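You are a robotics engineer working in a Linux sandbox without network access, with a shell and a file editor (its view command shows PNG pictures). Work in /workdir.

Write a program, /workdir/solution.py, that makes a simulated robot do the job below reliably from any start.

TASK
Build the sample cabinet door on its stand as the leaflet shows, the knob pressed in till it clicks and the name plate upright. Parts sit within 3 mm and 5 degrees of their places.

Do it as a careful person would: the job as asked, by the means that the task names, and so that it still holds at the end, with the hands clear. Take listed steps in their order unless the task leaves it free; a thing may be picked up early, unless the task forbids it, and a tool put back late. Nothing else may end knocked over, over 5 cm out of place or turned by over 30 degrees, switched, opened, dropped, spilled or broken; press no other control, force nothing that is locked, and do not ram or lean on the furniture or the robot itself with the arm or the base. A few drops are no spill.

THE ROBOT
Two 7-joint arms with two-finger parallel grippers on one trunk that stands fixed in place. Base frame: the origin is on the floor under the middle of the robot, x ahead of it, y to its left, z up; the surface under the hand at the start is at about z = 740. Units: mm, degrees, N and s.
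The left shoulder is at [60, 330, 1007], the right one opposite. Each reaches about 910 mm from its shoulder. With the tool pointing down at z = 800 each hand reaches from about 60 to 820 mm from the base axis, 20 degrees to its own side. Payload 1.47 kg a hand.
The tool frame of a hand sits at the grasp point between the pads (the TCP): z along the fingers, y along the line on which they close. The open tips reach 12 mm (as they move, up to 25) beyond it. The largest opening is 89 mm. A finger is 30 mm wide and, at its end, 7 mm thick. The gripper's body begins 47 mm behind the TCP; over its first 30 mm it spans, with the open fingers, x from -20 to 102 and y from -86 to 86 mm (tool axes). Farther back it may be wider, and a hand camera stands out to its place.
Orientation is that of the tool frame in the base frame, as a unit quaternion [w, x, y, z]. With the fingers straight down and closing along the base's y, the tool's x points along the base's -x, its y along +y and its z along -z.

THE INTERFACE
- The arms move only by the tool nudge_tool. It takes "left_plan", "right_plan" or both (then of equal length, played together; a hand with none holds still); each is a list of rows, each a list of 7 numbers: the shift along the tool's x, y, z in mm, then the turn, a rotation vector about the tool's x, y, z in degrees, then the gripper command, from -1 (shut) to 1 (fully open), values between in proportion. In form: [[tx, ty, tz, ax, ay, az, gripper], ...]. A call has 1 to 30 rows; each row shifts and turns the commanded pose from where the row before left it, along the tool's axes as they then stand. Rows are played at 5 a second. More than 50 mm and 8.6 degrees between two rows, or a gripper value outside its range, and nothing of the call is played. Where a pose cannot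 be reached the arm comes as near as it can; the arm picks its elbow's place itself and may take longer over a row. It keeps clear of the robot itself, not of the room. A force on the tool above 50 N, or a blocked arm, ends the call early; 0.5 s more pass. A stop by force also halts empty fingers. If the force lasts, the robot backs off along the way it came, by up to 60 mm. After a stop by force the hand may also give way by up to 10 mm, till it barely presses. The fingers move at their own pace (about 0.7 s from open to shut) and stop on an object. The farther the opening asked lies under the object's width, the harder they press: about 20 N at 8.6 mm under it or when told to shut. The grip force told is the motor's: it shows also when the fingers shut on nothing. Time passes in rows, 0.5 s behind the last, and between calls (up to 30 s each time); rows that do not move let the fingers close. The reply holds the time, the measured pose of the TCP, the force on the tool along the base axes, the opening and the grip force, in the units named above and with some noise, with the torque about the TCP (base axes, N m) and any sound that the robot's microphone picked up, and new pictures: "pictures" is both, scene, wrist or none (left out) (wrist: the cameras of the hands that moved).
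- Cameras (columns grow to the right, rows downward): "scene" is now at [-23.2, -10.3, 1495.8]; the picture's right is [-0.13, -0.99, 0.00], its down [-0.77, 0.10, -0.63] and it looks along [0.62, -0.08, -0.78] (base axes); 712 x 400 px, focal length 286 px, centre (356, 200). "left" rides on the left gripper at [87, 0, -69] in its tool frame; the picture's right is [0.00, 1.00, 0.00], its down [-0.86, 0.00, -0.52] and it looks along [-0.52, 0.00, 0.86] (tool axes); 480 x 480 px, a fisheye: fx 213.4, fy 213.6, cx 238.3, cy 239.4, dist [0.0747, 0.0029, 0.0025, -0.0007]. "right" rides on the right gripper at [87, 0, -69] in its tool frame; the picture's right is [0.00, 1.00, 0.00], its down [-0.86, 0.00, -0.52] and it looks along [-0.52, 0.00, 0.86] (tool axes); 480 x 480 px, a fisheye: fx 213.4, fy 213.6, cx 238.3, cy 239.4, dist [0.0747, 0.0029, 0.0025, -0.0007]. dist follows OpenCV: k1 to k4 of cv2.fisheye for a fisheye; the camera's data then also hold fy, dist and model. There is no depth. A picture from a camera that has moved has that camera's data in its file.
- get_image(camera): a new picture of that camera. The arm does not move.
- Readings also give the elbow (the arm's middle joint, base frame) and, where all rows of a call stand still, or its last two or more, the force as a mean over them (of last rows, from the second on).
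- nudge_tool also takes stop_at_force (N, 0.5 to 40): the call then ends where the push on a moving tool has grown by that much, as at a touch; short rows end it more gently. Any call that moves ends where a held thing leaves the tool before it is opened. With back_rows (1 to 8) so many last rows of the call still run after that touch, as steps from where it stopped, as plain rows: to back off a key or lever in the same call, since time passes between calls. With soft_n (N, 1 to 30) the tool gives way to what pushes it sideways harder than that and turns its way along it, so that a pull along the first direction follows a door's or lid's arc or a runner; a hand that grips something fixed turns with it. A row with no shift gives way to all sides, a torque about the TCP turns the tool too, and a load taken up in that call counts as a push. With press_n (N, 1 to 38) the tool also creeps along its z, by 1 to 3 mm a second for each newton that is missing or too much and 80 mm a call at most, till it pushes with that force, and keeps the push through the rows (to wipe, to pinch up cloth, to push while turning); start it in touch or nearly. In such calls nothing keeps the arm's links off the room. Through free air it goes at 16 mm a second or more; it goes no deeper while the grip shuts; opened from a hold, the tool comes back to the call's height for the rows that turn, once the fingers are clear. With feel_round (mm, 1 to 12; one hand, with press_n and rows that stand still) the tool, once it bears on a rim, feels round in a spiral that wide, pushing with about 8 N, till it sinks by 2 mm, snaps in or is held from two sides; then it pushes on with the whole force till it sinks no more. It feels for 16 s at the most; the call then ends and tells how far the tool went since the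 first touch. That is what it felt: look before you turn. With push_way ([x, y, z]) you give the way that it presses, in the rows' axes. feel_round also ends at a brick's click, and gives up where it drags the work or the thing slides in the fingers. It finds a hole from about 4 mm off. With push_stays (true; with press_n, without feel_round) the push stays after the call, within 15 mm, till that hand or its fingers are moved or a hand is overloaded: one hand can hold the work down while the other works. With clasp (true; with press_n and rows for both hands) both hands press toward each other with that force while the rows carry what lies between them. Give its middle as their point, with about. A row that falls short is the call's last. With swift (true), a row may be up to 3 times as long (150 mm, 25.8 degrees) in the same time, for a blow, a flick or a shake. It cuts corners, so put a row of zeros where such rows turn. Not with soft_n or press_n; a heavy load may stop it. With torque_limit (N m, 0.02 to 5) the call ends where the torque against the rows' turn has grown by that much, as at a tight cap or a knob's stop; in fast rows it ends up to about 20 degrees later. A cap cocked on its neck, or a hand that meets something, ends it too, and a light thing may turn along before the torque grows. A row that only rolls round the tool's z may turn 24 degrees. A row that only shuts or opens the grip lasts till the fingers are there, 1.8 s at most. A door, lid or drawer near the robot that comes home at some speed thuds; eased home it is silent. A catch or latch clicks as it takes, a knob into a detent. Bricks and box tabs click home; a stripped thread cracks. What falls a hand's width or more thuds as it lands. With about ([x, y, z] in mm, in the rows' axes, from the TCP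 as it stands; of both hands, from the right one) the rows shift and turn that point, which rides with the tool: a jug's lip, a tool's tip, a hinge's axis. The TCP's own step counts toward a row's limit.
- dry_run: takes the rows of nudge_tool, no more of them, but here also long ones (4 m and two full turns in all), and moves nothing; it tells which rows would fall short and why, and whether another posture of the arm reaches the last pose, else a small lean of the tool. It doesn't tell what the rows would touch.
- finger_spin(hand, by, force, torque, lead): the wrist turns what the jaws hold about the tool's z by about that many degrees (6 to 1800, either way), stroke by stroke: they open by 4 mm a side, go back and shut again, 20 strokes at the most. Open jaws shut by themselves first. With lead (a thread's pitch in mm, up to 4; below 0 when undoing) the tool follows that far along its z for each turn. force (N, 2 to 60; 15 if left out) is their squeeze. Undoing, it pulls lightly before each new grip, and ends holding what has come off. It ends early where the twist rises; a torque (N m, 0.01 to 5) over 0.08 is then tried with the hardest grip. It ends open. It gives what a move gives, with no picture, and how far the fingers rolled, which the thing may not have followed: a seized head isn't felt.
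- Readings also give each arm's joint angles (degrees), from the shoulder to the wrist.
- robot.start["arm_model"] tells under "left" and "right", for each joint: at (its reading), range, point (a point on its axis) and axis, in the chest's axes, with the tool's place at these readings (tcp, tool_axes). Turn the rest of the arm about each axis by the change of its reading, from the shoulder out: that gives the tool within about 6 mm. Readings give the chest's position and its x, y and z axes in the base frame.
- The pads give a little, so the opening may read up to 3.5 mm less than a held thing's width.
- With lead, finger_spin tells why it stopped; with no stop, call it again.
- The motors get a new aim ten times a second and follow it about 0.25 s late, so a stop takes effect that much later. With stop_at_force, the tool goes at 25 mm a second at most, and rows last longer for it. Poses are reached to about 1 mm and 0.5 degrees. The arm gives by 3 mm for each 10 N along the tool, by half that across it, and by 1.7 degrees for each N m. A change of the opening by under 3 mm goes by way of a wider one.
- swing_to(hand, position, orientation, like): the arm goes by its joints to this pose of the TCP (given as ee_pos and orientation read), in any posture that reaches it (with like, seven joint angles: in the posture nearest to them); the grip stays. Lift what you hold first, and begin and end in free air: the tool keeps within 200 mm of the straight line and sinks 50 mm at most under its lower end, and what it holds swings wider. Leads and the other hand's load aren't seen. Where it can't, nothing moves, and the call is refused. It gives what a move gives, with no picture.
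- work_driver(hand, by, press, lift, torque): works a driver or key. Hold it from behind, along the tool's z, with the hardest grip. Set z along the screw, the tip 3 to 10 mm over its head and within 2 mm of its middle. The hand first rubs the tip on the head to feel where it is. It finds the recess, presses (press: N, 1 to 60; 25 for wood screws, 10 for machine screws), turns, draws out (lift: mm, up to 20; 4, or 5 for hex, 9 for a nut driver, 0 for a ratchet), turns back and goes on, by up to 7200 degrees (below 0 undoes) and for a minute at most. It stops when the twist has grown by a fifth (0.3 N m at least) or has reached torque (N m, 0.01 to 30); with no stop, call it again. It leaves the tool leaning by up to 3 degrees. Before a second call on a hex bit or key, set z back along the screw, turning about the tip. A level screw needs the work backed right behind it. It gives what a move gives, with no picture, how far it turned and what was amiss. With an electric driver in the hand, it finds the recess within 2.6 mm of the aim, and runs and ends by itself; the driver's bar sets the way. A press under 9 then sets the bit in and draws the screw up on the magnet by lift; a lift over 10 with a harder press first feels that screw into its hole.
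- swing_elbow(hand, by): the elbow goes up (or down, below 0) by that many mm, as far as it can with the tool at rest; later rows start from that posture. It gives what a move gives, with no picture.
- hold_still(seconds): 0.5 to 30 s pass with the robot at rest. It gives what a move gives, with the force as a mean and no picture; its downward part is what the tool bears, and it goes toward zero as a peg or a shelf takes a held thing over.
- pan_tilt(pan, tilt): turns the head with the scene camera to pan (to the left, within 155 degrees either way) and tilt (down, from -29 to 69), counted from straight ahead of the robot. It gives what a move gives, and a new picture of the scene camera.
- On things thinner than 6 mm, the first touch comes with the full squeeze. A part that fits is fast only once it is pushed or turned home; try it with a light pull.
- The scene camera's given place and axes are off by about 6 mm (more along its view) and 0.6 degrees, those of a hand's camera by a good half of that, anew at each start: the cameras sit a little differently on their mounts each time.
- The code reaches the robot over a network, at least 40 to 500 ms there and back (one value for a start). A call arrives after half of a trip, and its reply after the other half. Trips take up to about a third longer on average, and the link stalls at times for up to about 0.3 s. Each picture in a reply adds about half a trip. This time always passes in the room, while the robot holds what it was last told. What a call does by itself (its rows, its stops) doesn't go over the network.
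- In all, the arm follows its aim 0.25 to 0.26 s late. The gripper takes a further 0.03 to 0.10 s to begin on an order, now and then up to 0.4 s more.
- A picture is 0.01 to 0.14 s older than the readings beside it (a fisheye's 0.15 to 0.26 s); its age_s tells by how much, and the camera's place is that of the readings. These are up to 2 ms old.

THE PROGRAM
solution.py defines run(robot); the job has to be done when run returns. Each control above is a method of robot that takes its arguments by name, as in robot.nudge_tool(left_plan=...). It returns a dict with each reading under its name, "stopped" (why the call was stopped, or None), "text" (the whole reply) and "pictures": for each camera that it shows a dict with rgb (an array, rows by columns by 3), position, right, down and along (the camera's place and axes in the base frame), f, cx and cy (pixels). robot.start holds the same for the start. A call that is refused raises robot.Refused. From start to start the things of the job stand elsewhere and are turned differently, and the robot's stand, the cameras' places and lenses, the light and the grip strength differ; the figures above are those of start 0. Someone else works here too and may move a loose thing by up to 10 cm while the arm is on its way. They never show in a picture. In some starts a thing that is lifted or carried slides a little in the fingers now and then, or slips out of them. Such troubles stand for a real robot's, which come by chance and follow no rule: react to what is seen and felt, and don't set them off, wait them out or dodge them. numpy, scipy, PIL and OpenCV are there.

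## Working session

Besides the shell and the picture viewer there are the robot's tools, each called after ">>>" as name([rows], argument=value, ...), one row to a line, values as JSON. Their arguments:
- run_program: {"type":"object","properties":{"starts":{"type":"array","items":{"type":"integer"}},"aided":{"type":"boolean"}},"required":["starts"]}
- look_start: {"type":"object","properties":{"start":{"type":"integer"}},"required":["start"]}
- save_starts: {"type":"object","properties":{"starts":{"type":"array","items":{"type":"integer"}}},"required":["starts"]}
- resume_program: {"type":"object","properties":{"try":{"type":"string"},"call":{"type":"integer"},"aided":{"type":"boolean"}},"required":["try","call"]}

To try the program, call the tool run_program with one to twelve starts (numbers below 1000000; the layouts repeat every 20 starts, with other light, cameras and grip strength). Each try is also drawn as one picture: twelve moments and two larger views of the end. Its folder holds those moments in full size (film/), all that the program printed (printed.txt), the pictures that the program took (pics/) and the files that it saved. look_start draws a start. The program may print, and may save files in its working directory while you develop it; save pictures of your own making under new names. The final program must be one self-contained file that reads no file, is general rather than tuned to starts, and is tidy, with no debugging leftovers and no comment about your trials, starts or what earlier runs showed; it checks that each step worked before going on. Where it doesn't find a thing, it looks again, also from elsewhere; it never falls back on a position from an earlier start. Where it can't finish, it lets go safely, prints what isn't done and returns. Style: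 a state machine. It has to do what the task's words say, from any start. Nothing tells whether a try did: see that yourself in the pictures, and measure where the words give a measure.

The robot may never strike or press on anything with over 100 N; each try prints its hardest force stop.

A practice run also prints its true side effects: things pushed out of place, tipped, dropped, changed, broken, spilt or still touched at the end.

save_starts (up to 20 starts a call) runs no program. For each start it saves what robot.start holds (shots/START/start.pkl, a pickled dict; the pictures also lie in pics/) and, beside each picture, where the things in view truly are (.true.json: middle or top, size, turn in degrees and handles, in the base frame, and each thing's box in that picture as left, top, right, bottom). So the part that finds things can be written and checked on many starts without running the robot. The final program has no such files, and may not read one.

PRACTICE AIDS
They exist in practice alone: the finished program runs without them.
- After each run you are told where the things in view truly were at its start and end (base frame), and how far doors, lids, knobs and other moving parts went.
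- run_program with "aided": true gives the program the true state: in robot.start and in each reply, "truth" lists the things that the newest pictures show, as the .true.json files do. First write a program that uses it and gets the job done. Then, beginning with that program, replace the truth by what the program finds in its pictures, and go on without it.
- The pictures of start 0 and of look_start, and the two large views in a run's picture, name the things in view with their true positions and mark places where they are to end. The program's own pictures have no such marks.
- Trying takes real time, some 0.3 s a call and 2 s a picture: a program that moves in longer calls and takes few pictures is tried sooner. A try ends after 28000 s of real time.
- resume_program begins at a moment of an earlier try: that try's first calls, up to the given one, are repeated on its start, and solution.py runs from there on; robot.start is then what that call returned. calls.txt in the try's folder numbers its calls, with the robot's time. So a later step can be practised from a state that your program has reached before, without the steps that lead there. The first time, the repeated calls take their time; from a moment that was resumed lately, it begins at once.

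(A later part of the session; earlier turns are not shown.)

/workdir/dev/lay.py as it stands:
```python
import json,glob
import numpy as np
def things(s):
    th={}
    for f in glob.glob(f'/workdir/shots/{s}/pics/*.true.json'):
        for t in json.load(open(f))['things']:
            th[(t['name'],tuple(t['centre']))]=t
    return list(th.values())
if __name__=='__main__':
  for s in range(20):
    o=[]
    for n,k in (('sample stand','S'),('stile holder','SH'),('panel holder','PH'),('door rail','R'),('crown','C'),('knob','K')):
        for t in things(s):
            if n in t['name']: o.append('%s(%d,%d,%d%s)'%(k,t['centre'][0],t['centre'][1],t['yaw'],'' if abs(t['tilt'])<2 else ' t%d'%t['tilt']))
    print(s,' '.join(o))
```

```bash
cd /workdir; cat dev/vision.py dev/find.py
```

```text
# ---------------------------------------------------------------- pictures and edge fitting

def grown(blocks, by):
    return blocks + vec(0, 0, 0, 0, by)[:, None]


class View:
    """One picture, its lens, where camera and hands were, and the robot's solids that stood in its way."""

    def __init__(self, name, data, mount, tools, blocks):
        self.name, self.mount, self.tools, self.blocks = name, mount, tools, blocks
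        self.image = data['rgb'].astype(np.float32)
        self.light = 255 * (self.image / 255) ** 2.2
        self.given = pose(data['position'], np.column_stack([data['right'], data['down'], data['along']]))
        self.focal = vec(data['f'], data.get('fy', data['f']))
        self.centre = vec(data['cx'], data['cy'])
        self.dist = data.get('dist')

    @property
    def T(self):
        return self.given @ pose(self.mount[:3], rot(self.mount[3:]))

    def pixel(self, C):
        """Pixels of points given in the camera's frame."""
        if self.dist is None:
            return self.centre + self.focal * C[..., :2] / np.maximum(C[..., 2:], 1.0)
        r = np.hypot(C[..., 0], C[..., 1]) + 1e-9
        a = np.arctan2(r, C[..., 2])
        k, s = self.dist, a * a
        scale = a * (1 + s * (k[0] + s * (k[1] + s * (k[2] + s * k[3])))) / r
        return self.centre + self.focal * C[..., :2] * scale[..., None]

    def project(self, P):
        return self.pixel(apply(inv(self.T), P))

    def inside(self, uv):
        """Which pixels show the room; a hand camera has a round picture with the palm at its foot."""
        h, w = self.image.shape[:2]
        ok = (uv > 3).all(-1) & (uv[..., 0] < w - 4) & (uv[..., 1] < h - 4)
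        if self.dist is not None:
            ok &= (norm(uv - self.centre) < 258) & (uv[..., 1] < 362)
        return ok

    def sample(self, uv, image=None):
        image = self.image if image is None else image
        grid = uv.reshape(-1, uv.shape[-2], 2).astype(np.float32)
        out = cv2.remap(image, grid, None, cv2.INTER_LINEAR, borderMode=cv2.BORDER_REPLICATE)
        return out.reshape(uv.shape[:-1] + image.shape[2:])

    def visible(self, P, bodies=()):
        """Which points are in the picture and hidden neither by these bodies nor by the robot."""
        blocks = [grown(self.blocks, 1.5)] + [grown(b.solids(self.tools), -0.15) for b in bodies]
        ok = self.inside(self.project(P))
        ok[ok] = unhidden(self.T[:3, 3], P[ok], np.vstack(blocks))
        return ok

    def on_outline(self, P, ways, body):
        """Which points of a body's edges have the background on one side of them."""
        eye, blocks = self.T[:3, 3], body.solids(self.tools)
        aside = 1.3 * unit(np.cross(P - eye, ways))
        return unhidden(eye, 2 * (P + aside) - eye, blocks) | unhidden(eye, 2 * (P - aside) - eye, blocks)


class Track:
    """The edges found in one view near those of one body."""

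    KEPT = 3

    def __init__(self, view, body, others, reach):
        self.view, self.body = view, body
        shape, T = body.shape, body.placed(view.tools)
        P = apply(T, shape.points)
        uv = view.project(P)
        way = view.project(P + shape.ways @ T[:3, :3].T) - uv
        size = norm(way)
        ok = view.visible(P, [body] + [b for b in others if b is not body]) & (size > 0.12)
        dark = shape.tones[0] == BLACK
        if dark:
            ok &= view.on_outline(P, shape.ways @ T[:3, :3].T, body)
        self.points, uv, way = shape.points[ok], uv[ok], unit(way[ok])
        self.weight = np.minimum(size[ok] * shape.spacing[ok] / 3, 1.0)
        self.normal = np.column_stack([-way[:, 1], way[:, 0]])
        if not ok.any():
            return
        self.zoom = view.focal[0] / norm(P[ok] - view.T[:3, 3]).mean()
        steps = np.arange(-reach - 1.5, reach + 1.51, 0.5)
        line = uv[:, None] + steps[:, None] * self.normal[:, None]
        profile = np.mean([view.sample(line + s * way[:, None], view.light) for s in (-1.5, -0.5, 0.5, 1.5)], axis=0)
        slope = norm(profile[:, 3:] - profile[:, :-3])
        level = norm(profile[:, 3:] + profile[:, :-3]) / 2
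        steps = (steps[3:] + steps[:-3]) / 2
        a, b, c = slope[:, :-2], slope[:, 1:-1], slope[:, 2:]
        contrast = np.where((b > a) & (b >= c), 0.45 * b / (level[:, 1:-1] + (0.6 if dark else 10)), 0)
        place = steps[1:-1] + 0.25 * (a - c) / np.minimum(a - 2 * b + c, -1e-6)
        best = np.argsort(-contrast, axis=1)[:, :self.KEPT]
        contrast = np.take_along_axis(contrast, best, 1)
        self.strength = np.clip((contrast - 0.025) / 0.1, 0, 1) * np.sqrt(contrast / (contrast[:, :1] + 1e-6))
        self.found = np.take_along_axis(place, best, 1) + (uv * self.normal).sum(1)[:, None]

    def linearise(self, scale):
        """Misses (px), weights, and their slopes by the body's and the camera's six motions."""
        view = self.view
        M = inv(view.T) @ self.body.placed(view.tools)
        C = apply(M, self.points)
        at = (view.pixel(C) * self.normal).sum(1)
        slope = np.column_stack([((view.pixel(C + 0.1 * e) * self.normal).sum(1) - at) * 10 for e in (X, Y, Z)])
        misses = self.found - at[:, None]
        weights = self.strength / (1 + (misses / scale) ** 2) ** 2
        pick = weights.argmax(1)[:, None]
        own = slope @ M[:3, :3]
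        by_body = np.hstack([own, np.radians(np.cross(self.points, own))])
        by_camera = -np.hstack([slope, np.radians(np.cross(C, slope))])
        miss, weight = np.take_along_axis(misses, pick, 1)[:, 0], np.take_along_axis(weights, pick, 1)[:, 0]
        return miss, weight * self.weight, by_body, by_camera


def fit(jobs, others=(), reaches=(6, 3, 2), mounts=()):
    """Moves bodies (and camera mounts) till their edges lie on those in the pictures.

    jobs: (body, views, motions); the columns of motions are the likely moves of the body in its own frame.
    """
    mount_moves = np.diag([3.0, 3.0, 4.0, 0.4, 0.4, 0.4])
    edges = np.cumsum([0] + [m.shape[1] for _, _, m in jobs] + [6] * len(mounts))
    spans = [slice(a, b) for a, b in zip(edges, edges[1:])]
    total = np.concatenate([np.zeros(edges[len(jobs)])] + [mount / np.diag(mount_moves) for mount in mounts])
    others = list(others) + [b for b, _, _ in jobs if b not in others]
    for reach in reaches:
        tracks = [(k, Track(v, b, others, reach)) for k, (b, views, _) in enumerate(jobs) for v in views]
        tracks = [(k, t) for k, t in tracks if len(t.points)]
        for scale in (reach * 0.7, reach * 0.5, reach * 0.4, reach * 0.4):
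            H, g = np.eye(len(total)), -total
            for k, track in tracks:
                miss, weight, by_body, by_camera = track.linearise(scale)
                J = np.zeros((len(miss), len(total)))
                J[:, spans[k]] = by_body @ jobs[k][2]
                for mount, span in zip(mounts, spans[len(jobs):]):
                    if mount is track.view.mount:
                        J[:, span] = by_camera @ mount_moves
                weight = weight / scale ** 2
                H, g = H + J.T @ (J * weight[:, None]), g + J.T @ (weight * miss)
            step = np.linalg.solve(H, g)
            total = total + step
            for (body, _, motions), span in zip(jobs, spans):
                move = motions @ step[span]
                body.T = body.T @ pose(move[:3], rot(move[3:]))
            for mount, span in zip(mounts, spans[len(jobs):]):
                mount += mount_moves @ step[span]
    for k, (body, _, _) in enumerate(jobs):
        mine = [t for n, t in tracks if n == k]
        body.seen = sum(t.weight.sum() for t in mine)
        body.found = sum(t.linearise(max(1.5, 1.1 * t.zoom))[1].sum() for t in mine)


def moves(T, shift, turn, centre=None):
    """Likely motions of a body at T: mm along and degrees about the axes of the frame that T is given in."""
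    R, arm = T[:3, :3].T, np.zeros(3) if centre is None else T[:3, 3] - centre
    columns = [np.r_[R @ e, 0, 0, 0] * s for e, s in zip((X, Y, Z), shift) if s]
    columns += [np.r_[R @ np.radians(np.cross(e, arm)), R @ e] * a for e, a in zip((X, Y, Z), turn) if a]
    return np.column_stack(columns)


def table_moves(body, shift=10.0, turn=6.0):
    """Likely motions of a body that rests on something level."""
    return moves(body.T, (shift, shift, 0), (0, 0, turn), body.middle)


# ---------------------------------------------------------------- finding things

BINS = 12


def open_sight(view, bodies):
    """A mask of the pixels that show neither the robot nor these bodies."""
    h, w = view.image.shape[:2]
    mask = view.inside(np.dstack(np.meshgrid(np.arange(w), np.arange(h))).astype(float)).astype(np.uint8)
    lattice = np.array(np.meshgrid(*[np.linspace(-1, 1, 5)] * 3)).reshape(3, -1).T
    for s in np.vstack([grown(view.blocks, 2.0)] + [b.solids(view.tools) for b in bodies]):
        C = apply(inv(view.T), s[0] + (lattice * s[4]) @ s[1:4])
        C = C[C[:, 2] > 0.2 * norm(C)]
        if len(C) > 2:
            cv2.fillConvexPoly(mask, cv2.convexHull(view.pixel(C).round().astype(np.int32)), 0)
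    return mask


def tone(picture):
    r, g, b = np.moveaxis(np.log(picture + 6), -1, 0)
    return np.stack([(r + g + b) / 3, r - b, g - (r + b) / 2], -1)


def table_tone(view):
    """The table's colour in this picture: that of the bluer half of what shows of its middle."""
    P = np.dstack(np.meshgrid(np.arange(220, 740, 8.0), np.arange(-550, 350, 8.0), TABLE)).reshape(-1, 3)
    P = P[view.visible(P)]
    if len(P) < 50:
        return vec(4.5, -0.5, 0.0)
    tones = tone(view.sample(view.project(P)[None])[0])
    return np.median(tones[tones[:, 1] < np.percentile(tones[:, 1], 10) + 0.2], axis=0)


def template(shape, rest, spacing):
    """What shows of a resting shape from above: points on its edges, their ways, points on its faces, their tones."""
    def along(length, fewest, most):
        n = int(np.clip(length / spacing, fewest, most))
        return (np.arange(n) + 0.5) / n

    edges, faces = [], []
    for a, b in apply(rest, shape.lines):
        if abs(unit(b - a)[2]) < 0.93:
            edges += [np.r_[a + t * (b - a), unit(b - a)] for t in along(norm(b - a), 2, 10)]
    for (low, high), colour in zip(shape.boxes, shape.tones):
        for k in np.nonzero(np.abs(rest[2, :3]) > 0.25)[0]:
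            shares = [[float(rest[2, k] > 0)] if i == k else 0.1 + 0.8 * along(high[i] - low[i], 1, 5) for i in range(3)]
            faces += [np.r_[apply(rest, low + t * (high - low)), colour] for t in np.reshape(np.meshgrid(*shares), (3, -1)).T]
    blocks = grown(solids(rest, shape.boxes)[0], 0.4)
    edges, faces = (rows[unhidden(Z * 1e5, rows[:, :3] + Z * 2, blocks)] for rows in map(np.array, (edges, faces)))
    return edges[:, :3], edges[:, 3:], faces[:, :3], faces[:, 3].astype(int)


class TopView:
    """Pictures laid onto level planes over a patch of the table, to search them for shapes."""

    def __init__(self, views, x, y, cell, hidden=(), blur=0):
        self.views, self.cell, self.blur = views, cell, blur
        self.xs, self.ys = np.arange(*x, cell), np.arange(*y, cell)
        self.masks = [open_sight(v, hidden) for v in views]
        self.tables = [table_tone(v).astype(np.float32) for v in views]
        self.layers = {}

    def layer(self, z):
        """At height z: how plainly an edge runs through each place (by direction, then in any), and each tone's match."""
        if z in self.layers:
            return self.layers[z]
        P = np.dstack(np.meshgrid(self.xs, self.ys, z, indexing='ij'))
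        count = np.full(P.shape[:2], 0.02, np.float32)
        total = count * np.float32([0.35] * (BINS + 1) + [0.5] * len(TONES))[:, None, None]
        for view, mask, table in zip(self.views, self.masks, self.tables):
            C = apply(inv(view.T), P)
            uv = cv2.resize(view.pixel(C).astype(np.float32), None, fx=2, fy=2)
            shown = cv2.erode(view.sample(uv, mask), np.ones((7, 7), np.uint8))[::2, ::2] * (C[..., 2] > 0)
            weight = (shown * 500.0 * max(view.T[2, 3] - z, 0) / (C * C).sum(2)).astype(np.float32)
            picture = tone(cv2.resize(view.sample(uv), P.shape[1::-1], interpolation=cv2.INTER_AREA)) - table
            gx, gy = (cv2.Sobel(picture[..., :2], -1, *order) / 4 for order in ((0, 1), (1, 0)))
            xx, yy, xy = (gx * gx).sum(2), (gy * gy).sum(2), (gx * gy).sum(2)
            strength = np.clip((np.sqrt(xx + yy) - 0.06) / 0.2, 0, 1)
            for k, a in enumerate(np.arange(BINS + 1, dtype=np.float32) * 2 * np.pi / BINS):
                match = (np.cos(a) * (yy - xx) - np.sin(a) * 2 * xy) / (xx + yy + 1e-6)
                edge = strength * np.clip((match - 0.55) / 0.3, 0, 1) if k < BINS else strength * 0.7
                total[k] += cv2.dilate(edge, np.ones((2 * self.blur + 1,) * 2, np.uint8)) * weight
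            for k, (middle, spread) in enumerate(TONES):
                total[BINS + 1 + k] += weight / (1 + (np.maximum(np.abs(picture - middle) / spread - 0.7, 0) ** 2).sum(2)) ** 2
            count += weight
        self.layers[z] = total / count
        return self.layers[z]

    def mean(self, P, channels, i, j):
        """The mean of the layers' channels under the points P, moved to each of the places i, j."""
        total = 0
        for (x, y, z), k in zip(P, channels):
            rows = np.clip(i + round(x / self.cell), 0, len(self.xs) - 1)
            columns = np.clip(j + round(y / self.cell), 0, len(self.ys) - 1)
            total = total + self.layer(4 * round(z / 4))[k].take(rows * len(self.ys) + columns)
        return total / len(P)

    def search(self, shape, rest, yaws, n=3):
        """The n best places of a shape that rests so, turned by one of these angles, as (score, pose)."""
        edges, ways, faces, tones = template(shape, rest, 2.5 * self.cell)
        best, turn = np.zeros((2, len(self.xs), len(self.ys)))
        i, j = np.indices(best.shape).reshape(2, -1)
        near = np.argsort(norm(faces[:, :2]))[:5]
        likely = ndimage.maximum_filter(self.mean(faces[near], BINS + 1 + tones[near], i, j).reshape(best.shape), 3).ravel()
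        keep = np.argsort(-likely)[:20000]
        i, j = i[keep], j[keep]
        for yaw in yaws:
            R = rot(Z, yaw)
            bins = np.round((np.arctan2(ways[:, 1], ways[:, 0]) + np.radians(yaw)) / np.pi * BINS).astype(int) % BINS
            score = self.mean(edges @ R.T, np.where(np.abs(ways[:, 2]) > 0.4, BINS, bins), i, j)
            score *= 0.25 + 0.75 * self.mean(faces @ R.T, BINS + 1 + tones, i, j)
            better = score > best[i, j]
            best[i[better], j[better]], turn[i[better], j[better]] = score[better], yaw
        smooth = best + 0.1 * cv2.blur(best, (5, 5))
        i, j = np.nonzero(smooth == ndimage.maximum_filter(smooth, 7))
        return [(best[i[k], j[k]], flat_pose(self.xs[i[k]], self.ys[j[k]], 0, turn[i[k], j[k]]) @ rest)
                for k in np.argsort(-smooth[i, j])[:n]]


def surroundings(body, views, others):
    """The top view of the patch within which someone may have moved a body."""
    radius = body.shape.radius
    return TopView(views, *(body.middle[:2, None] + vec(-1, 1) * (115 + radius)), min(2.5, radius / 15), others)


def bare_spots(views):
    """The places before the robot round which the pictures show nothing but table, nearest the middle first."""
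    top = TopView(views, (180, 560), (-520, 380), 5)
    bare = np.pad(top.layer(TABLE)[BINS + 1 + BARE] > 0.6, 1)
    room = ndimage.distance_transform_edt(bare)[1:-1, 1:-1] * top.cell
    spots = [vec(top.xs[i], top.ys[j]) for i, j in np.argwhere(room > 60) if i % 8 == j % 8 == 0]
    return sorted(spots, key=lambda spot: norm(spot - (380, 0)))


def locate(shape, top, others, rests, yaws=(0, 360), mounts=()):
    """The body of this shape that best explains the pictures of a top view, or None. These mounts may yet be off."""
    steps = int((yaws[1] - yaws[0]) / min(15, np.degrees(1.5 * top.cell / shape.radius))) + 2
    hits = [hit for rest in rests for hit in top.search(shape, rest, np.linspace(*yaws, steps))]
    hits.sort(key=lambda hit: -hit[0])
    best, most, given = None, 0.0, np.array(mounts)
    for score, T in hits[:8]:
        if score < max(0.3, 0.6 * hits[0][0]):
            break
        for turn in (0, 180) if yaws[1] - yaws[0] > 180 else (0,):
            body = Body(shape, pivot(apply(T, shape.middle), Z, turn) @ T)
            fit([(body, top.views, table_moves(body))], others, (7, 4, 2), mounts)
            for mount, before in zip(mounts, given):
                mount[:] = before
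            crowded = any(clearance(body.solids({})[None], b.solids(top.views[0].tools))[0] < -6 for b in others)
            if body.evidence * score > most and not crowded:
                best, most = body, body.evidence * score
    return best


class Bench(dict):
    """The things on the bench by name, and what the pictures tell of their places."""

    def __init__(self):
        super().__init__({name: Body(shape) for name, shape in KIT.items()})
        for name, (holder, place) in PACKED.items():
            self[name].base, self[name].seat = self[holder], pose(place)

    def known(self, *without):
        return [b for b in self.values() if b.T is not None and b not in without]

    def family(self, body):
        """The base that a body sits in, or the body itself, and then all that sits in that."""
        root = body.base or body
        return [root] + [b for b in self.values() if b.base is root]

    def whole(self, body):
        """A body's family as one new body."""
        root, *riders = self.family(body)
        shape = root.shape
        for rider in riders:
            shape = shape.joined(rider.shape, rider.seat)
        return Body(shape, root.T)

    def put(self, body, T):
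        """Sets the pose of a body's family; None forgets it."""
        root, *riders = self.family(body)
        root.T = T
        for rider in riders:
            rider.T = None if T is None else T @ rider.seat

    def find(self, body, views, anyhow=False, mounts=()):
        """Searches for a body's family, near its place if it has one; anyhow: also in unlikely rests."""
        whole, others = self.whole(body), self.known(*self.family(body))
        shape = whole.shape
        if whole.T is not None:
            top = surroundings(whole, views, others)
        elif shape is LEAFLET:
            top = TopView(views[:1], (550, 1080), (-520, 350), 6, others, blur=1)
        else:
            top = TopView(views, (150, 900), (-720, 480), *((4, others, 1) if shape.radius > 100 else (2.5, others)))
        rests = [shape.resting(R) for R in shape.rests[:None if anyhow else shape.usual]]
        found = locate(shape, top, others, rests, (-130, -50) if shape is LEAFLET else (0, 360), mounts)
        self.last = found  #dev
        if found and found.support > 0.42:
            self.put(body, found.T)
            return True
        return False

    def follow(self, body, views):
        """Brings the place of a body's family up to date, also if it was moved. False if it is not to be seen."""
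        whole, others = self.whole(body), self.known(*self.family(body))
        rest = shifted(whole.T, -whole.middle * (1, 1, 0))
        rival = locate(whole.shape, surroundings(whole, views, others), others, [rest], (-50, 50))
        fit([(whole, views, table_moves(whole, 3, 2))], others)
        if rival and rival.support > 0.5 and rival.evidence > 1.15 * whole.evidence + 2:
            whole = rival
        if whole.support > 0.33:
            self.put(body, whole.T)
        self.last = whole  #dev
        return whole.support > 0.33

    def in_hand(self, part, anchor, views, width):
        """Fits a held part from where it was known to lie. True if it has plainly slid or swivelled since."""
        others, down = self.known(part), -views[0].tools[part.hand][2, :3]
        pads = pose((0, 0, tip_reach(width) - 10), rot(Y, np.degrees(np.arctan2(down[0], down[2]))))
        stay = Body(part.shape, anchor, part.hand)
        if part.shape is KNOB:
            sight = tool_pose(stay.middle, stay.middle - CAMERA, X)
            fit([(stay, views[:1], moves(inv(sight) @ anchor, (2, 0.3, 0), (0, 0, 0)))], others, (7, 4, 3))
        else:
            fit([(stay, views, moves(inv(pads) @ anchor, (0.8, 0.4, 0.8), (0.5, 0.6, 0.5), np.zeros(3)))], others, (3, 2))
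        best, most = stay, 1.04 * stay.found + 1
        for slide in (2, 7, 13, 19) if part.shape is not KNOB else ():
            for turn in (0, -5, 5, -11, 11, -18, 18):
                start = pose(slide * Z, rot(Y, turn)) @ inv(pads) @ anchor
                trial = Body(part.shape, pads @ start, part.hand)
                fit([(trial, views, moves(start, (1.2, 0.4, 2.5), (0.5, 3, 0.5), np.zeros(3)))], others, (6, 3, 2))
                distance, angle = gap(inv(anchor) @ pads, inv(trial.T) @ pads)
                worth = trial.found * min(1, stay.seen / max(trial.seen, 1)) - 0.3 * (distance + angle)
                if worth > most:
                    best, most = trial, worth
        D = inv(pads) @ best.T @ inv(anchor) @ pads  #dev
        log('  held', D[:3, 3], rotvec(D[:3, :3]), best.support, stay.found, best.found, 'SLID' * (best is not stay))
        part.T = best.T
        return best is not stay

    def sits(self, part, base, seat, views):
        """Whether the pictures show a part in this seat of a base. If so, it joins that family."""
        whole, trial, middle = self.whole(base), Body(part.shape, base.T @ seat), pose(part.shape.middle)
        jobs = [(whole, views, table_moves(whole, 2, 1)), (trial, views, moves(trial.T, (2, 2, 2), (1, 1, 1), trial.middle))]
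        fit(jobs, self.known(part, *self.family(base)), (4, 3, 2))
        distance, angle = gap(whole.T @ seat @ middle, trial.T @ middle)
        log('   sits', distance, angle, trial.support, trial.seen)
        if trial.support > 0.45 and distance < 4.5 and angle < 5:
            part.T, part.base, part.seat = base.T @ seat, base, seat
        return part.base is base

    def calibrate(self, views, mounts):
        """Fits the cameras' mounts and the things' places to all these pictures at once."""
        roots = [b for b in self.known(self['leaflet'], self['knob']) if not b.base and not b.hand]
        wholes = [self.whole(b) for b in roots]
        others = self.known(*[member for b in roots for member in self.family(b)])
        fit([(w, views, table_moves(w)) for w in wholes], others, (8, 5, 3, 2), mounts)
        for root, whole in zip(roots, wholes):
            self.put(root, whole.T)
```

```bash
cd /workdir; cat dev/aid.py dev/mk.sh dev/st.sh dev/lg.sh dev/t2.py dev/t16.py dev/t17.py dev/dv.py dev/kv.py; ls runs
```

```text
import pickle, traceback
np.set_printoptions(precision=2, suppress=True, linewidth=200)
SHOTS = []; LOG = open('log.txt', 'w'); _print = print
def log(*a):
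    _print(*[np.round(x, 1 if isinstance(x, np.ndarray) else 2) if isinstance(x, (np.ndarray, float)) else x for x in a], file=LOG, flush=True)
def print(*a):
    log('PRINT', *a); _print(*a)
_call = Rig.call; _view = Rig.view; N = [0]
def call(self, control, **kw):
    try: return _call(self, control, **kw)
    finally:
        r = self.now
        ex = {k: v for k, v in r.items() if not k.startswith(('left_', 'right_', 'chest', 'head', 'stopped in')) and k not in ('text', 'time', 'truth', 'pictures') and v and 'allow' not in k}
        if 'as much as was asked' in str(ex.get('stopped')): del ex['stopped']
        if ex: log('   !', control, r['time'], {k[-30:]: (v[-110:] if isinstance(v, str) else v) for k, v in ex.items()})
def look(self, camera):
    self.call('hold_still', seconds=0.5)
    g = self.robot.get_image(camera=camera); self.truth = g.get('truth')
    return self.view(camera, g['pictures'][camera])
def view(self, camera, data):
    v = _view(self, camera, data); tr = getattr(self, 'truth', None) or self.now.get('truth') or []; self.truth = None
    if isinstance(tr, dict): tr = tr['things']
    B = BUILDER[0].bench; names = {id(b): k for k, b in B.items()}
    SHOTS.append(dict(tag='/'.join(f.name for f in traceback.extract_stack()[-5:-1] if f.name not in ('look', 'run')), name=camera, data=data, tools=v.tools, blocks=v.blocks, truth=tr, time=self.now['time'],
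                      joints={h: self.joints(h) for h in HANDS}, opening={h: self.opening(h) for h in HANDS}, model=self.robot.start.get('arm_model'),
                      mount=v.mount.copy(), bodies={k: (b.T, b.hand, b.base and names[id(b.base)], b.seat) for k, b in B.items()}))
    log('     #%d' % (len(SHOTS) - 1), camera, self.now['time'])
    return v
Rig.call, Rig.look, Rig.view = call, look, view
def rel(self, tag):
    D = inv(self.stand.T) @ self.rig.tool(self.hand) @ self.part.T @ inv(self.seat)
    log('  ', tag, apply(D, self.seat[:3, 3]) - self.seat[:3, 3], self.rig.now[self.hand + '_contact_force'])
BUILDER = []
def run(robot):
    b = Builder(robot); BUILDER.append(b)
    try: experiment(b) if 'experiment' in globals() else b.run()
    finally: pickle.dump(SHOTS, open('shots.pkl', 'wb'))
cd /workdir/dev; cat head.py geo.py shapes.py kin.py plan.py vision.py find.py rig.py job.py > ../solution.py
if [ "$1" = final ]; then sed -i -E '/^ *(log|rel)\(/d; /#dev$/d' ../solution.py; else cat aid.py $@ >> ../solution.py; fi
python3 -m py_compile ../solution.py
for d in /workdir/runs/$1_*; do echo -n "$(basename $d): "; awk '/^==/{if(p)printf "%s:%d%s ",p,n,s; p=$2; n=0; s=""} /aligned/{n++} /SLID/{s=s"s"} /PRINT/&&!/built/{s=s"!"} END{printf "%s:%d%s\n",p,n,s}' $d/log.txt; done
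# lg.sh RUNDIR 'from regex' 'to regex' [max]
awk -v a="$2" -v b="$3" '$0~a{on=1} on&&b!=""&&$0~b{exit} on' /workdir/runs/$1/log.txt | sed 's/^ *#\([0-9]*\) .*/#\1/; s/  */ /g; s/\[ /[/g' | tr '\n' '|' | cut -c1-${4:-3000}; echo
from dv import *
from lay import things
def world(s):
    d=pickle.load(open(f'/workdir/shots/{s}/start.pkl','rb'))
    chest=pose(d['chest position'],np.array(d['chest axes']).T); chains={h:Chain(d['arm_model'][h],chest) for h in HANDS}
    tb=true_bodies(things(s)); B=Bench()
    if 'stand' not in tb: return None
    for k,b in tb.items(): B[k].T=b.T
    S=B['stand'].T
    if B['leaflet'].T is None: B['leaflet'].T=flat_pose(max(760,S[0,3]+200),S[1,3]-50,740,-90)@pose((0,-80,0),rot(X,-27))
    P=Planner(chains,B); P.unknown=[]
    return B,P
def lean(T): return round(np.degrees(np.arccos(-T[2,2]*.99999)))
def desc(b,p):
    g=p.grasp; return '%s%d %.1f l%d/%d%s'%(g.hand[0],g.width,p.cost,lean(b.T@g.G),lean(p.delivery.goal.T@g.G),' s%d'%p.delivery.short if p.delivery.short else '')
if __name__=='__main__':
  for s in map(int,sys.argv[1:]):
    w=world(s)
    if not w: print(s,'no stand'); continue
    B,P=w; S=B['stand'].T; out=[]; spots=[vec(330,150)]+[B[k].middle[:2] for k in ('crown','lower rail','upper rail','knob') if B[k].T is not None]
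    for st in STEPS:
        b=B[st.part]; t=time.time()
        if b.T is None: out.append(st.part[:5]+' ?'); b.T=S@st.seat; continue
        goals=[Goal(S@st.seat@u,S[:3,:3]@st.way,st.travel,st.slide,0) for u in b.shape.turns]; o=st.part[:5]
        for n in range(3):
            p=P.direct(b,goals)
            if p and p.cost<=16: break
            q=P.by_table(b,goals,spots,[])
            if not q or (p and p.cost<q.cost): break
            o+=' via[%s up%.1f]'%(desc(b,q),q.delivery.goal.T[2,2]); b.T=q.delivery.goal.T
        out.append(o+' '+(desc(b,p) if p else 'NONE')+('(%.0fs)'%(time.time()-t) if time.time()-t>8 else ''))
        b.T=S@st.seat
    print(s,' | '.join(out),flush=True)
# true in-hand offset of the knob against the pose assumed at the grasp, and the estimate used
from dv import *
for run in sys.argv[1:]:
  V,m=load(run); settled(V,m)
  for k,v in enumerate(V[:-2]):
    if not (v.tag.endswith('sight') and v.name!='scene' and V[k+1].name=='scene'): continue
    B=v.bench(); b=B['knob']
    if not b.hand: continue
    if 'lift' in v.tag: anchor=b.T; n=0; print('\n',run,'axis',anchor[:3,2].round(1)[[0,2]],end=': ')
    n+=1
    if n>6: continue
    T=v.tools[b.hand]; c=[t for t in v.truth+V[k+1].truth if t['name']=='square knob']
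    e=V[k+2].bench()['knob']
    f=lambda A:'(%.1f %.1f %+.0f)'%(*(T[:3,:3].T@(apply(T@A,b.shape.middle)-c[0]['centre']))[[0,2]],np.degrees(np.arccos(.99999*(T@A)[2,2]))-c[0]['tilt'])
    if c: print('#%d'%k,f(anchor),'e'+f(e.T) if e.hand and n>2 else '',end='; ')
# replay of the knob's in-hand fit: shift found (tool x,z), support, true error of the peg's tip across its axis
from dv import *
import dv; dv.log=lambda *a:None
for run in sys.argv[1:]:
  V,m=load(run); settled(V,m)
  for k,v in enumerate(V[:-2]):
    if not (v.tag.endswith('sight') and v.name!='scene' and V[k+1].name=='scene'): continue
    B=v.bench(); b=B['knob']
    if not b.hand: continue
    if 'lift' in v.tag: anchor=b.T; n=0; print('\n',run,anchor[:3,2].round(1)[[0,2]],end=': ')
    n+=1
    if n>3: continue
    T=v.tools[b.hand]; c=[t for t in v.truth+V[k+1].truth if t['name']=='square knob']
    B.in_hand(b,anchor,[v,V[k+1]],26); t=Body(b.shape,b.T,b.hand); fit([(t,[v],np.zeros((6,1)))],B.known(b),(2,))
    across=np.cross(Y,anchor[:3,2]); e=lambda A:(T[:3,:3].T@(apply(T@A,b.shape.middle)-c[0]['centre']))@across
    print('#%d'%k,(b.T-anchor)[[0,2],3].round(1),'s%.2f'%t.support,'%.1f>%.1f'%(e(anchor),e(b.T)) if c else '',end='; ')
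import sys,glob,pickle,os,time
sys.path.insert(0,'/workdir/dev')
for _f in [f for f in ('head','geo','shapes','kin','plan','vision','find','rig','job') if os.path.exists('/workdir/dev/%s.py'%f)]:
    exec(compile(open('/workdir/dev/%s.py'%_f).read(),_f+'.py','exec'))
exec(open('/workdir/dev/truth.py').read())
def log(*a): print(*[np.round(x, 1 if isinstance(x, np.ndarray) else 2) if isinstance(x, (np.ndarray, float)) else x for x in a])
from view import save,grid,ticks,gam
np.set_printoptions(precision=2,suppress=True,linewidth=160)
def qR(q): return Rotation.from_quat([*q[1:],q[0]]).as_matrix()
def rect(v,o,u,w_,W,H,s,g=0.6):
    U,Vv=np.meshgrid((np.arange(int(W*s))+.5)/s-W/2,(np.arange(int(H*s))+.5)/s-H/2)
    P=np.array(o,float)+U[...,None]*np.array(u,float)+Vv[...,None]*np.array(w_,float)
    m=v.project(P).astype(np.float32)
    return ticks(gam(np.clip(cv2.remap(v.image,m,None,cv2.INTER_CUBIC),0,255),g),W,H,s,5 if W<=100 else 10)
def overlay(v,bodies,s=2,crop=None,g=0.7,others=()):
    im=gam(np.clip(cv2.resize(v.image,None,fx=s,fy=s,interpolation=cv2.INTER_CUBIC),0,255),g); allp=[]
    for b in bodies:
        P=apply(b.placed(v.tools),b.shape.points); ok=v.visible(P,list(bodies)+list(others))
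        uv=(v.project(P[ok])+0.5)*s-0.5; allp.append(uv)
        for p in uv: cv2.circle(im,(int(round(p[0]*16)),int(round(p[1]*16))),12,(255,0,0),-1,cv2.LINE_AA,4)
    if crop:
        c=np.vstack(allp).mean(0).astype(int) if len(np.vstack(allp)) else np.array(im.shape[1::-1])//2
        x0=int(np.clip(c[0]-crop//2,0,im.shape[1]-crop)); y0=int(np.clip(c[1]-crop//2,0,im.shape[0]-crop)); im=im[y0:y0+crop,x0:x0+crop]
    return im
def load(run):
    S=pickle.load(open(glob.glob("/workdir/runs/%s/shots.pkl"%("%03d_*"%int(run) if str(run).isdigit() else "%03d_start%s"%(int(run.split(".")[0]),run.split(".")[1])))[0],'rb'))
    mounts={k:np.zeros(6) for k in ('left','right','scene')}; V=[]
    for d in S:
        v=View(d['name'],d['data'],mounts[d['name']],d['tools'],d['blocks']); v.tag=d['tag']; v.truth=d['truth']; v.time=d['time']; v.raw=d
        v.bench=lambda d=d:bench_(d['bodies'])
        V.append(v)
    return V,mounts
def settled(V,mounts):
    for v in V: mounts[v.name][:]=v.raw['mount']
def bench_(d):
    B=Bench()
    for k,(T,hand,base,seat) in d.items():
        if k in B: B[k].T,B[k].hand,B[k].base,B[k].seat=T,hand,base and B[base],seat
    return B
def truth_of(V):
    T={}
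    for v in V:
        for t in v.truth: T[t['name'],t['tilt']>90 and 'rail' in t['name']]=t
    return true_bodies(T.values())
def err(b,t):
    if b.T is None: return 'NONE'
    return '%.1f/%.0f'%(norm(b.middle-t.middle),min(gap(b.T@u,t.T)[1] for u in b.shape.turns))
# kv.py RUN k k k : raw crop and overlay round the knob (or $P)
from dv import *
run=sys.argv[1]; V,m=load(run); settled(V,m); ims=[]; name=os.environ.get('P','knob'); W=int(os.environ.get('W',110)); s=int(os.environ.get('S',2))
rows=[[],[]]
for k in map(int,sys.argv[2:]):
    v=V[k]; B=V[min(k+1,len(V)-1)].bench(); b=B[name]
    if b.T is None or b.hand!=v.bench()[name].hand: B=v.bench(); b=B[name]
    c=v.project(apply(b.placed(v.tools),b.shape.middle))
    x0,y0=[int(np.clip(c[i]-W/2,0,v.image.shape[1-i]-W))*s for i in (0,1)]
    for r,bs in zip(rows,([],[b])):
        im=overlay(v,bs,s,None,0.55,B.known())[y0:y0+W*s,x0:x0+W*s].copy(); cv2.putText(im,str(k),(4,14),0,0.45,(255,255,0)); r.append(im)
save('/workdir/v.png',grid(rows[0]+rows[1],len(rows[0])))
002_start1
003_start12
004_start12
005_start2
006_start2
007_start2
008_start2
009_start2
010_start2
011_start2
012_start11
013_start11
014_start14
015_start11
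016_start11
017_start2
018_start2
019_start3
020_start12
020_start23
020_start5
021_start5
022_start14
023_start20
023_start26
023_start32
023_start34
024_start21
024_start32
024_start34
024_start35
025_start32
026_start27
026_start28
026_start29
026_start30
026_start33
026_start36
027_start50
028_start22
028_start24
028_start25
028_start31
028_start37
028_start38
028_start39
028_start43
```

```bash
cd /workdir/dev; sh lg.sh 028_start39 '== knob' '== name' 3500; echo; sh lg.sh 028_start31 '== knob' '== name' 1500; ls ../runs/028_start39; head -5 ../runs/028_start39/calls.txt
```

```text
== knob left 26 13.03 lean [2. 90.] 0.0 10 fence 2 t 823.7|#72| seen 0.13 0.84 0.74 66.01|PRINT knob: the fingers met something|#73|#74|== knob left 26 17.03 lean [2. 90.] 0.0 10 fence 2 t 874.1|#75| seen 0.46 0.64 0.68 62.14|PRINT knob: the fingers met something|#76|#77|== knob left 26 17.08 lean [17. 90.] 0.0 10 fence 2 t 932.7|#78| seen 0.42 0.4 0.78 53.89|PRINT knob: the fingers met something|#79|#80|== knob right 26 20.0 lean [2. 15.] 0.0 10 fence 2 t 990.1|#81| seen 0.99 0.31 0.6 62.59|#82| seen 0.56 0.34 0.64 82.07| grip 26.3 27.8|#83|#84| held [3. 0.2 2.6] [0. 0. 0.] 0.63 39.98 39.98 |#85|#86| held [2.3 0.2 1. ] [0. 0. 0.] 0.67 24.96 24.96 | door [-1.3 0.1] -0.01 0.65 58.0|#87|#88| held [1. 0. 0.4] [0. 0. 0.] 0.78 12.5 12.5 | door [-0.1 0.6] 0.06 0.74 67.0| aligned [-0.1 -12.9 -0.4] [0.3, -0.5, -0.2]| pushed [0.8 -3.7 0.6] [1.0, -0.1, 2.8]| pushed [0.8 -2.6 0.9] [3.1, 0.4, 2.0]| aligned [-0.3 -13.3 0.9] [0.0, 0.1, 0.4]| pushed [0.1 -3.7 1.1] [1.4, -1.3, -0.6]| pushed [-0. -3. 1.6] [2.3, 0.7, -0.6]|#89|#90| held [0. 0. 0.] [0. 0. 0.] 0.0 0 0 | aligned [1.1 -12.3 -2. ] [-0.4, 0.4, 0.5]| pushed [-0.5 -4.5 -1. ] [2.3, -0.1, 0.3]| pushed [-0.2 -3.8 -1.1] [4.6, -1.2, -0.2]| aligned [-1.4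 -12.7 0.5] [-0.9, -0.6, -0.7]| pushed [-1.7 -4.6 1.2] [2.1, 0.0, 0.1]| pushed [-2.1 -4.1 1.9] [3.2, 0.3, -0.5]| aligned [1.8 -12.9 0.7] [0.0, -0.7, -0.5]| pushed [1. -3.8 1.8] [1.7, 0.9, 2.1]| pushed [0.8 -3.1 1.7] [3.5, 1.6, 2.5]| aligned [-0.4 -13.2 -3. ] [0.5, 0.0, -0.5]| pushed [-0.5 -4.9 -1.4] [2.3, 0.1, -0.9]| pushed [-0.7 -4.3 -2.4] [3.7, 1.1, 0.2]| aligned [-0. -13.4 2.7] [0.5, -0.6, 0.1]| pushed [-1. -4.2 4.3] [1.7, 0.8, 0.2]| pushed [-0.9 -3.7 3.9] [3.8, 0.2, 0.3]| aligned [1.9 -12.9 -1.5] [0.6, 1.0, 0.0]| pushed [1.6 -4.8 -0.5] [1.3, 0.4, -0.5]| pushed [1.6 -4.3 -0.9] [4.0, 0.1, -0.5]|#91|#92| held [0. 0. 0.] [0. -0. 0.] 0.0 0 0 | aligned [-1.7 -12.8 -1.1] [-0.6, -0.2, -0.2]| pushed [-3.4 -4.8 -0.5] [2.1, 0.7, 0.6]| pushed [-3.2 -4.2 -1.1] [2.9, -0.7, 0.0]| aligned [0.5 -14. 3.4] [-0.7, -0.8, -1.0]| pushed [0.7 -4.5 4.7] [2.6, 0.3, 0.4]| pushed [0.3 -3.7 3.6] [2.1, 2.0, 0.6]| aligned [0.8 -12.5 -5.2] [-0.5, -0.9, -0.3]| pushed [0. -4.8 -4.2] [1.4, 0.7, -0.4]| pushed [-0.5 -4.1 -3.9] [3.1, -1.1, -0.8]| aligned [-1.6 -13.7 3.8] [0.0, 0.2, 0.0]| pushed [-3. -4.6 3.7] [1.4, 0.8, 0.7]| pushed [-2.9 -4.2 4.1] [2.6, -0.5, -1.5]| aligned [3.2 -12.2 -0.3] [-0.8, 0.8, -0.5]| pushed [2.9 -4.6 -0.9] [2.5, 0.5, 0.0]| pushed [3.3 -4.2 0.1] [2.8, -0.4, -0.4]| aligned [-1.9 -13.6 -3. ] [0.4, -0.5, -0.3]| pushed [-1.8 -4.9 -3.3] [1.9, 0.3, -1.0]| pushed [-2.6 -4.2 -3.5] [3.1, 0.9, -0.1]|#93|#94| held [0. 0. 0.] [0. -0. 0.] 0.0 0 0 | aligned [-0.7 -13.2 6.1] [0.5, 0.1, 0.5]| pushed [0.5 -4.5 4.6] [1.0, -0.4, -1.0]| pushed [-0.6 -3.6 5.1] [2.7, 0.6, -0.3]| aligned [1.9 -12.9 -4. ] [0.0, 0.3, 0.2]| pushed [1.6 -4.8 -4.2] [1.0, 0.0, 0.6]| pushed [0.9 -4.2 -3. ] [3.5, 1.3, 0.2]| aligned [-3.2 -12.7 1. ] [0.7, 0.1, 0.2]| pushed [-2.8 -4.8 0.3] [1.0, 0.1, -0.6]| pushed [-3.6 -3.9 1.9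] [3.1, 0.4, -0.8]| aligned [3.3 -13.3 2.9] [-0.3, 0.0, -0.4]| ! nudge_tool 1366.1 {'heard': 'snap'}| pushed [3. 6.5 2.3] [1.6, 0.7, 0.0]|#95| sits 2.83 0.61 0.42 11.68|PRINT knob: the part is not seen in its seat|#96|#97| sits 0.7 0.45 0.57 49.01|


== knob right 26 13.03 lean [2. 15.] 0.0 10 fence 2 t 696.6|#70| seen 1.39 0.95 0.67 65.38|#71| seen 1.3 0.75 0.61 80.65| grip 25.8 27.7|#72|#73| held [-0. 0.2 -0. ] [0. 0. 0.] 0.35 20.63 20.63 |#74|#75| held [2.7 0. 1.2] [0. -0. 0.] 0.64 28.49 28.49 | door [-0. -0.2] 0.49 0.78 54.0|#76|#77| held [2.5 0. 1.1] [0. -0. 0.] 0.86 13.77 13.77 | door [0.1 0.1] 0.01 0.66 63.0| aligned [-0. -13.4 0.7] [-0.7, -0.4, -1.0]| pushed [0.1 -5.5 0.4] [-0.2, -0.6, -0.4]| pushed [0.1 -3.6 0.9] [0.5, 0.1, 0.3]| aligned [0. -12.6 -0.5] [-0.1, 0.0, 0.7]| pushed [0. -5.3 0.4] [-1.0, -0.8, -0.1]| pushed [-0.3 -4. 0.8] [-4.3, 0.4, 2.4]|#78|#79| held [0. 0. 0.] [0. -0. 0.] 0.0 0 0 | aligned [0.9 -12.7 1.3] [0.1, -0.1, 0.4]| pushed [0.6 -7.2 1.9] [-1.5, -0.7, 1.3]| pushed [0.8 -5.4 1.6] [-0.4, -0.6, 1.6]| aligned [-0.2 -13.2 -0.9] [1.2, -0.1, 6.6]| pushed [0.2 -3.9 -1.9] [0.0, 0.2, 0.4]| pushed [0.2 -0.9 -1.7] [-1.0, 0.5, -0.1]| pushed [0.3 1. -1.4] [-3.7, -0.2, 1.9]| aligned [-0.6 -13.3 -0.1] [-0.1, 0.0, -1.2]| pushed [0.2 -2.1 0.5] [-0.2, 0.0, -1.3]| pushed [-0.7 0.4 0.5] [-2.4, -0.5, -1.1]| pushed [-0.7 2.2 0.5] [-4.0, 0.0, -0.1]| aligned [0.7 -12.2 1.5] [0.1, 0.8, -1.6]| pushed [1.5 -1.1 1.9] [-0.6, 1.1, -1.0]| pushed [1.6 0.4 1.7] [-1.9, 0.9, -3.1]| pushed [1.2 2. 2.1] [-2.1, 0.1, -2.1]| aligned [-0.4 -13.1 -1.1] [0.1, -0.5, -0.4]| pushed [-0.2 -1.7 -1.4] [0.3, 0.2, -2.6]| pushed [-0.1 -0.2 -1.3] [-1.8, 0.2, -2.5]| pushed [-0.2 1.3 -1.6] [-4.0, -0.7, 0.1]| aligned [-0.9 -13.3 1.8] [1.1, 0.1, -1.8

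calls.txt
film
film.png
log.txt
pics
printed.txt
shots.pkl
solution.py
1 1.7 s swing_to
2 3.7 s swing_to
3 5.6 s swing_to
4 7.1 s pan_tilt
5 8.3 s nudge_tool
```

```bash
cd /workdir/dev; (timeout 550 python3 t2.py 0 1 2 3 4 5 6 7 8 9 > a.txt 2>&1 &) ; timeout 550 python3 t2.py 10 11 12 13 14 15 16 17 18 19 > b.txt 2>&1; sleep 5; cat a.txt b.txt
```

```text
0 plain l19 6.7 l30/30 | drill r19 7.5 l30/30 | lower r19 7.7 l15/15 s95 | panel r6 3.3 l0/0 | upper r19 2.5 l0/0 | crown r45 3.3 l0/0 | knob l26 19.0 l45/45(18s) | name  r70 8.4 l30/30
1 plain l19 4.3 l0/0 | drill l19 2.3 l0/0 | lower r19 10.1 l15/15 s95 | panel r6 3.7 l15/15 | upper r19 3.8 l15/15 | crown l45 5.8 l0/0 | knob r26 12.0 l60/30(25s) | name  r70 11.6 l30/30
2 plain l19 3.7 l15/15 | drill l19 7.1 l30/30 | lower r19 8.2 l0/0 s107 | panel r6 1.8 l0/0 | upper r19 1.9 l0/0 | crown r45 3.6 l0/0 | knob l26 12.1 l30/60 | name  r70 11.2 l30/30
3 plain l19 5.2 l30/30 | drill r19 7.3 l30/30 | lower r19 8.3 l15/15 s95 | panel r6 1.2 l0/0 | upper r19 1.2 l0/0 | crown r45 3.4 l0/0 | knob r26 11.9 l30/60 | name  r70 11.1 l30/30
4 plain r19 6.6 l30/30 | drill r19 6.6 l30/30 | lower r19 9.8 l15/15 s95(12s) | panel r6 1.6 l0/0 | upper r19 1.6 l0/0 | crown r45 3.6 l0/0 | knob r26 10.4 l30/60(11s) | name  r70 10.3 l30/30
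5 plain r19 6.4 l30/30 | drill l19 4.3 l15/15 | lower r19 8.4 l0/0 s107(9s) | panel r6 1.6 l0/0 | upper r19 1.5 l0/0 | crown r45 3.1 l0/0 | knob l26 14.8 l45/90(17s) | name  NONE
6 no stand
7 plain r19 10.1 l30/30 | drill l19 5.2 l0/0 | lower l19 11.2 l15/15 s95(8s) | panel r6 1.9 l0/0 | upper r19 2.1 l0/0 | crown r45 3.2 l0/0 | knob l26 16.4 l60/90(50s) | name  NONE
8 plain l19 2.3 l0/0 | drill l19 5.7 l30/30 | lower r19 8.6 l15/15 s95 | panel r6 2.9 l15/15 | upper r19 3.2 l15/15 | crown r45 4.2 l0/0 | knob r26 18.1 l0/90(15s) | name  r70 9.1 l30/30
10 plain l19 3.9 l15/15 | drill r19 5.7 l30/30 | lower r19 7.1 l0/0 s107 | panel r6 1.6 l0/0 | upper r19 2.4 l0/0 | crown r45 2.8 l0/0 | knob r26 11.6 l30/60 | name  r70 8.6 l30/30
11 plain r19 6.3 l30/30 | drill r19 6.3 l30/30 | lower r19 8.8 l0/0 s107(12s) | panel r6 1.5 l0/0 | upper r19 1.4 l0/0 | crown r45 2.9 l0/0 | knob r26 10.7 l2/15(9s) | name  r70 9.4 l30/30
12 plain r19 6.3 l30/30 | drill l19 5.5 l15/15 | lower r19 7.7 l15/15 s95(8s) | panel r6 1.3 l0/0 | upper r19 1.3 l0/0 | crown r45 2.4 l0/0 | knob NONE(28s) | name  r70 15.4 l30/30
13 plain l19 4.4 l15/15 | drill r19 6.0 l30/30 | lower r19 8.4 l0/0 s107(8s) | panel r6 1.5 l0/0 | upper r19 1.7 l0/0 | crown r45 4.2 l0/0 | knob r26 13.7 l30/60(10s) | name  r70 13.1 l30/30
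14 plain l19 4.2 l15/15 | drill l19 6.6 l30/30 | lower r19 8.9 l15/15 s95(9s) | panel r6 3.8 l15/15 | upper r19 3.6 l15/15 | crown r45 5.2 l15/15 | knob NONE(17s) | name  r70 9.6 l30/30
15 plain r19 11.6 l45/45 | drill l38 6.8 l30/30 | lower r19 9.9 l15/15 s95(12s) | panel r6 3.1 l15/15 | upper r19 6.4 l15/15 | crown r45 5.0 l15/15 | knob l26 6.6 l30/60 | name  l70 16.9 l30/30
16 plain r19 6.2 l30/30 | drill r19 6.1 l30/30 | lower r19 7.5 l15/15 s95(9s) | panel r6 1.7 l0/0 | upper r19 2.3 l0/0 | crown r45 2.4 l0/0 | knob NONE(13s) | name  r70 8.0 l30/30
17 plain r19 5.6 l30/30 | drill r19 6.5 l30/30 | lower r19 7.6 l0/0 s107(9s) | panel r6 2.1 l0/0 | upper r19 1.7 l0/0 | crown r45 2.7 l0/0 | knob r26 10.9 l30/60 | name  r70 8.4 l30/30
18 plain r19 5.2 l0/0 | drill r19 4.8 l0/0 | lower r19 14.5 l15/15 s99(12s) | panel r6 3.5 l0/0 | upper r19 4.5 l0/0 | crown r45 4.6 l0/0 | knob r26 13.9 l60/30(8s) | name  r70 11.1 l30/30
19 plain r19 5.0 l15/15 | drill l19 3.5 l15/15 | lower r19 7.4 l15/15 s95 | panel r6 1.5 l0/0 | upper r19 1.5 l0/0 | crown r45 3.4 l0/0 | knob l26 11.0 l2/15 | name  NONE
```

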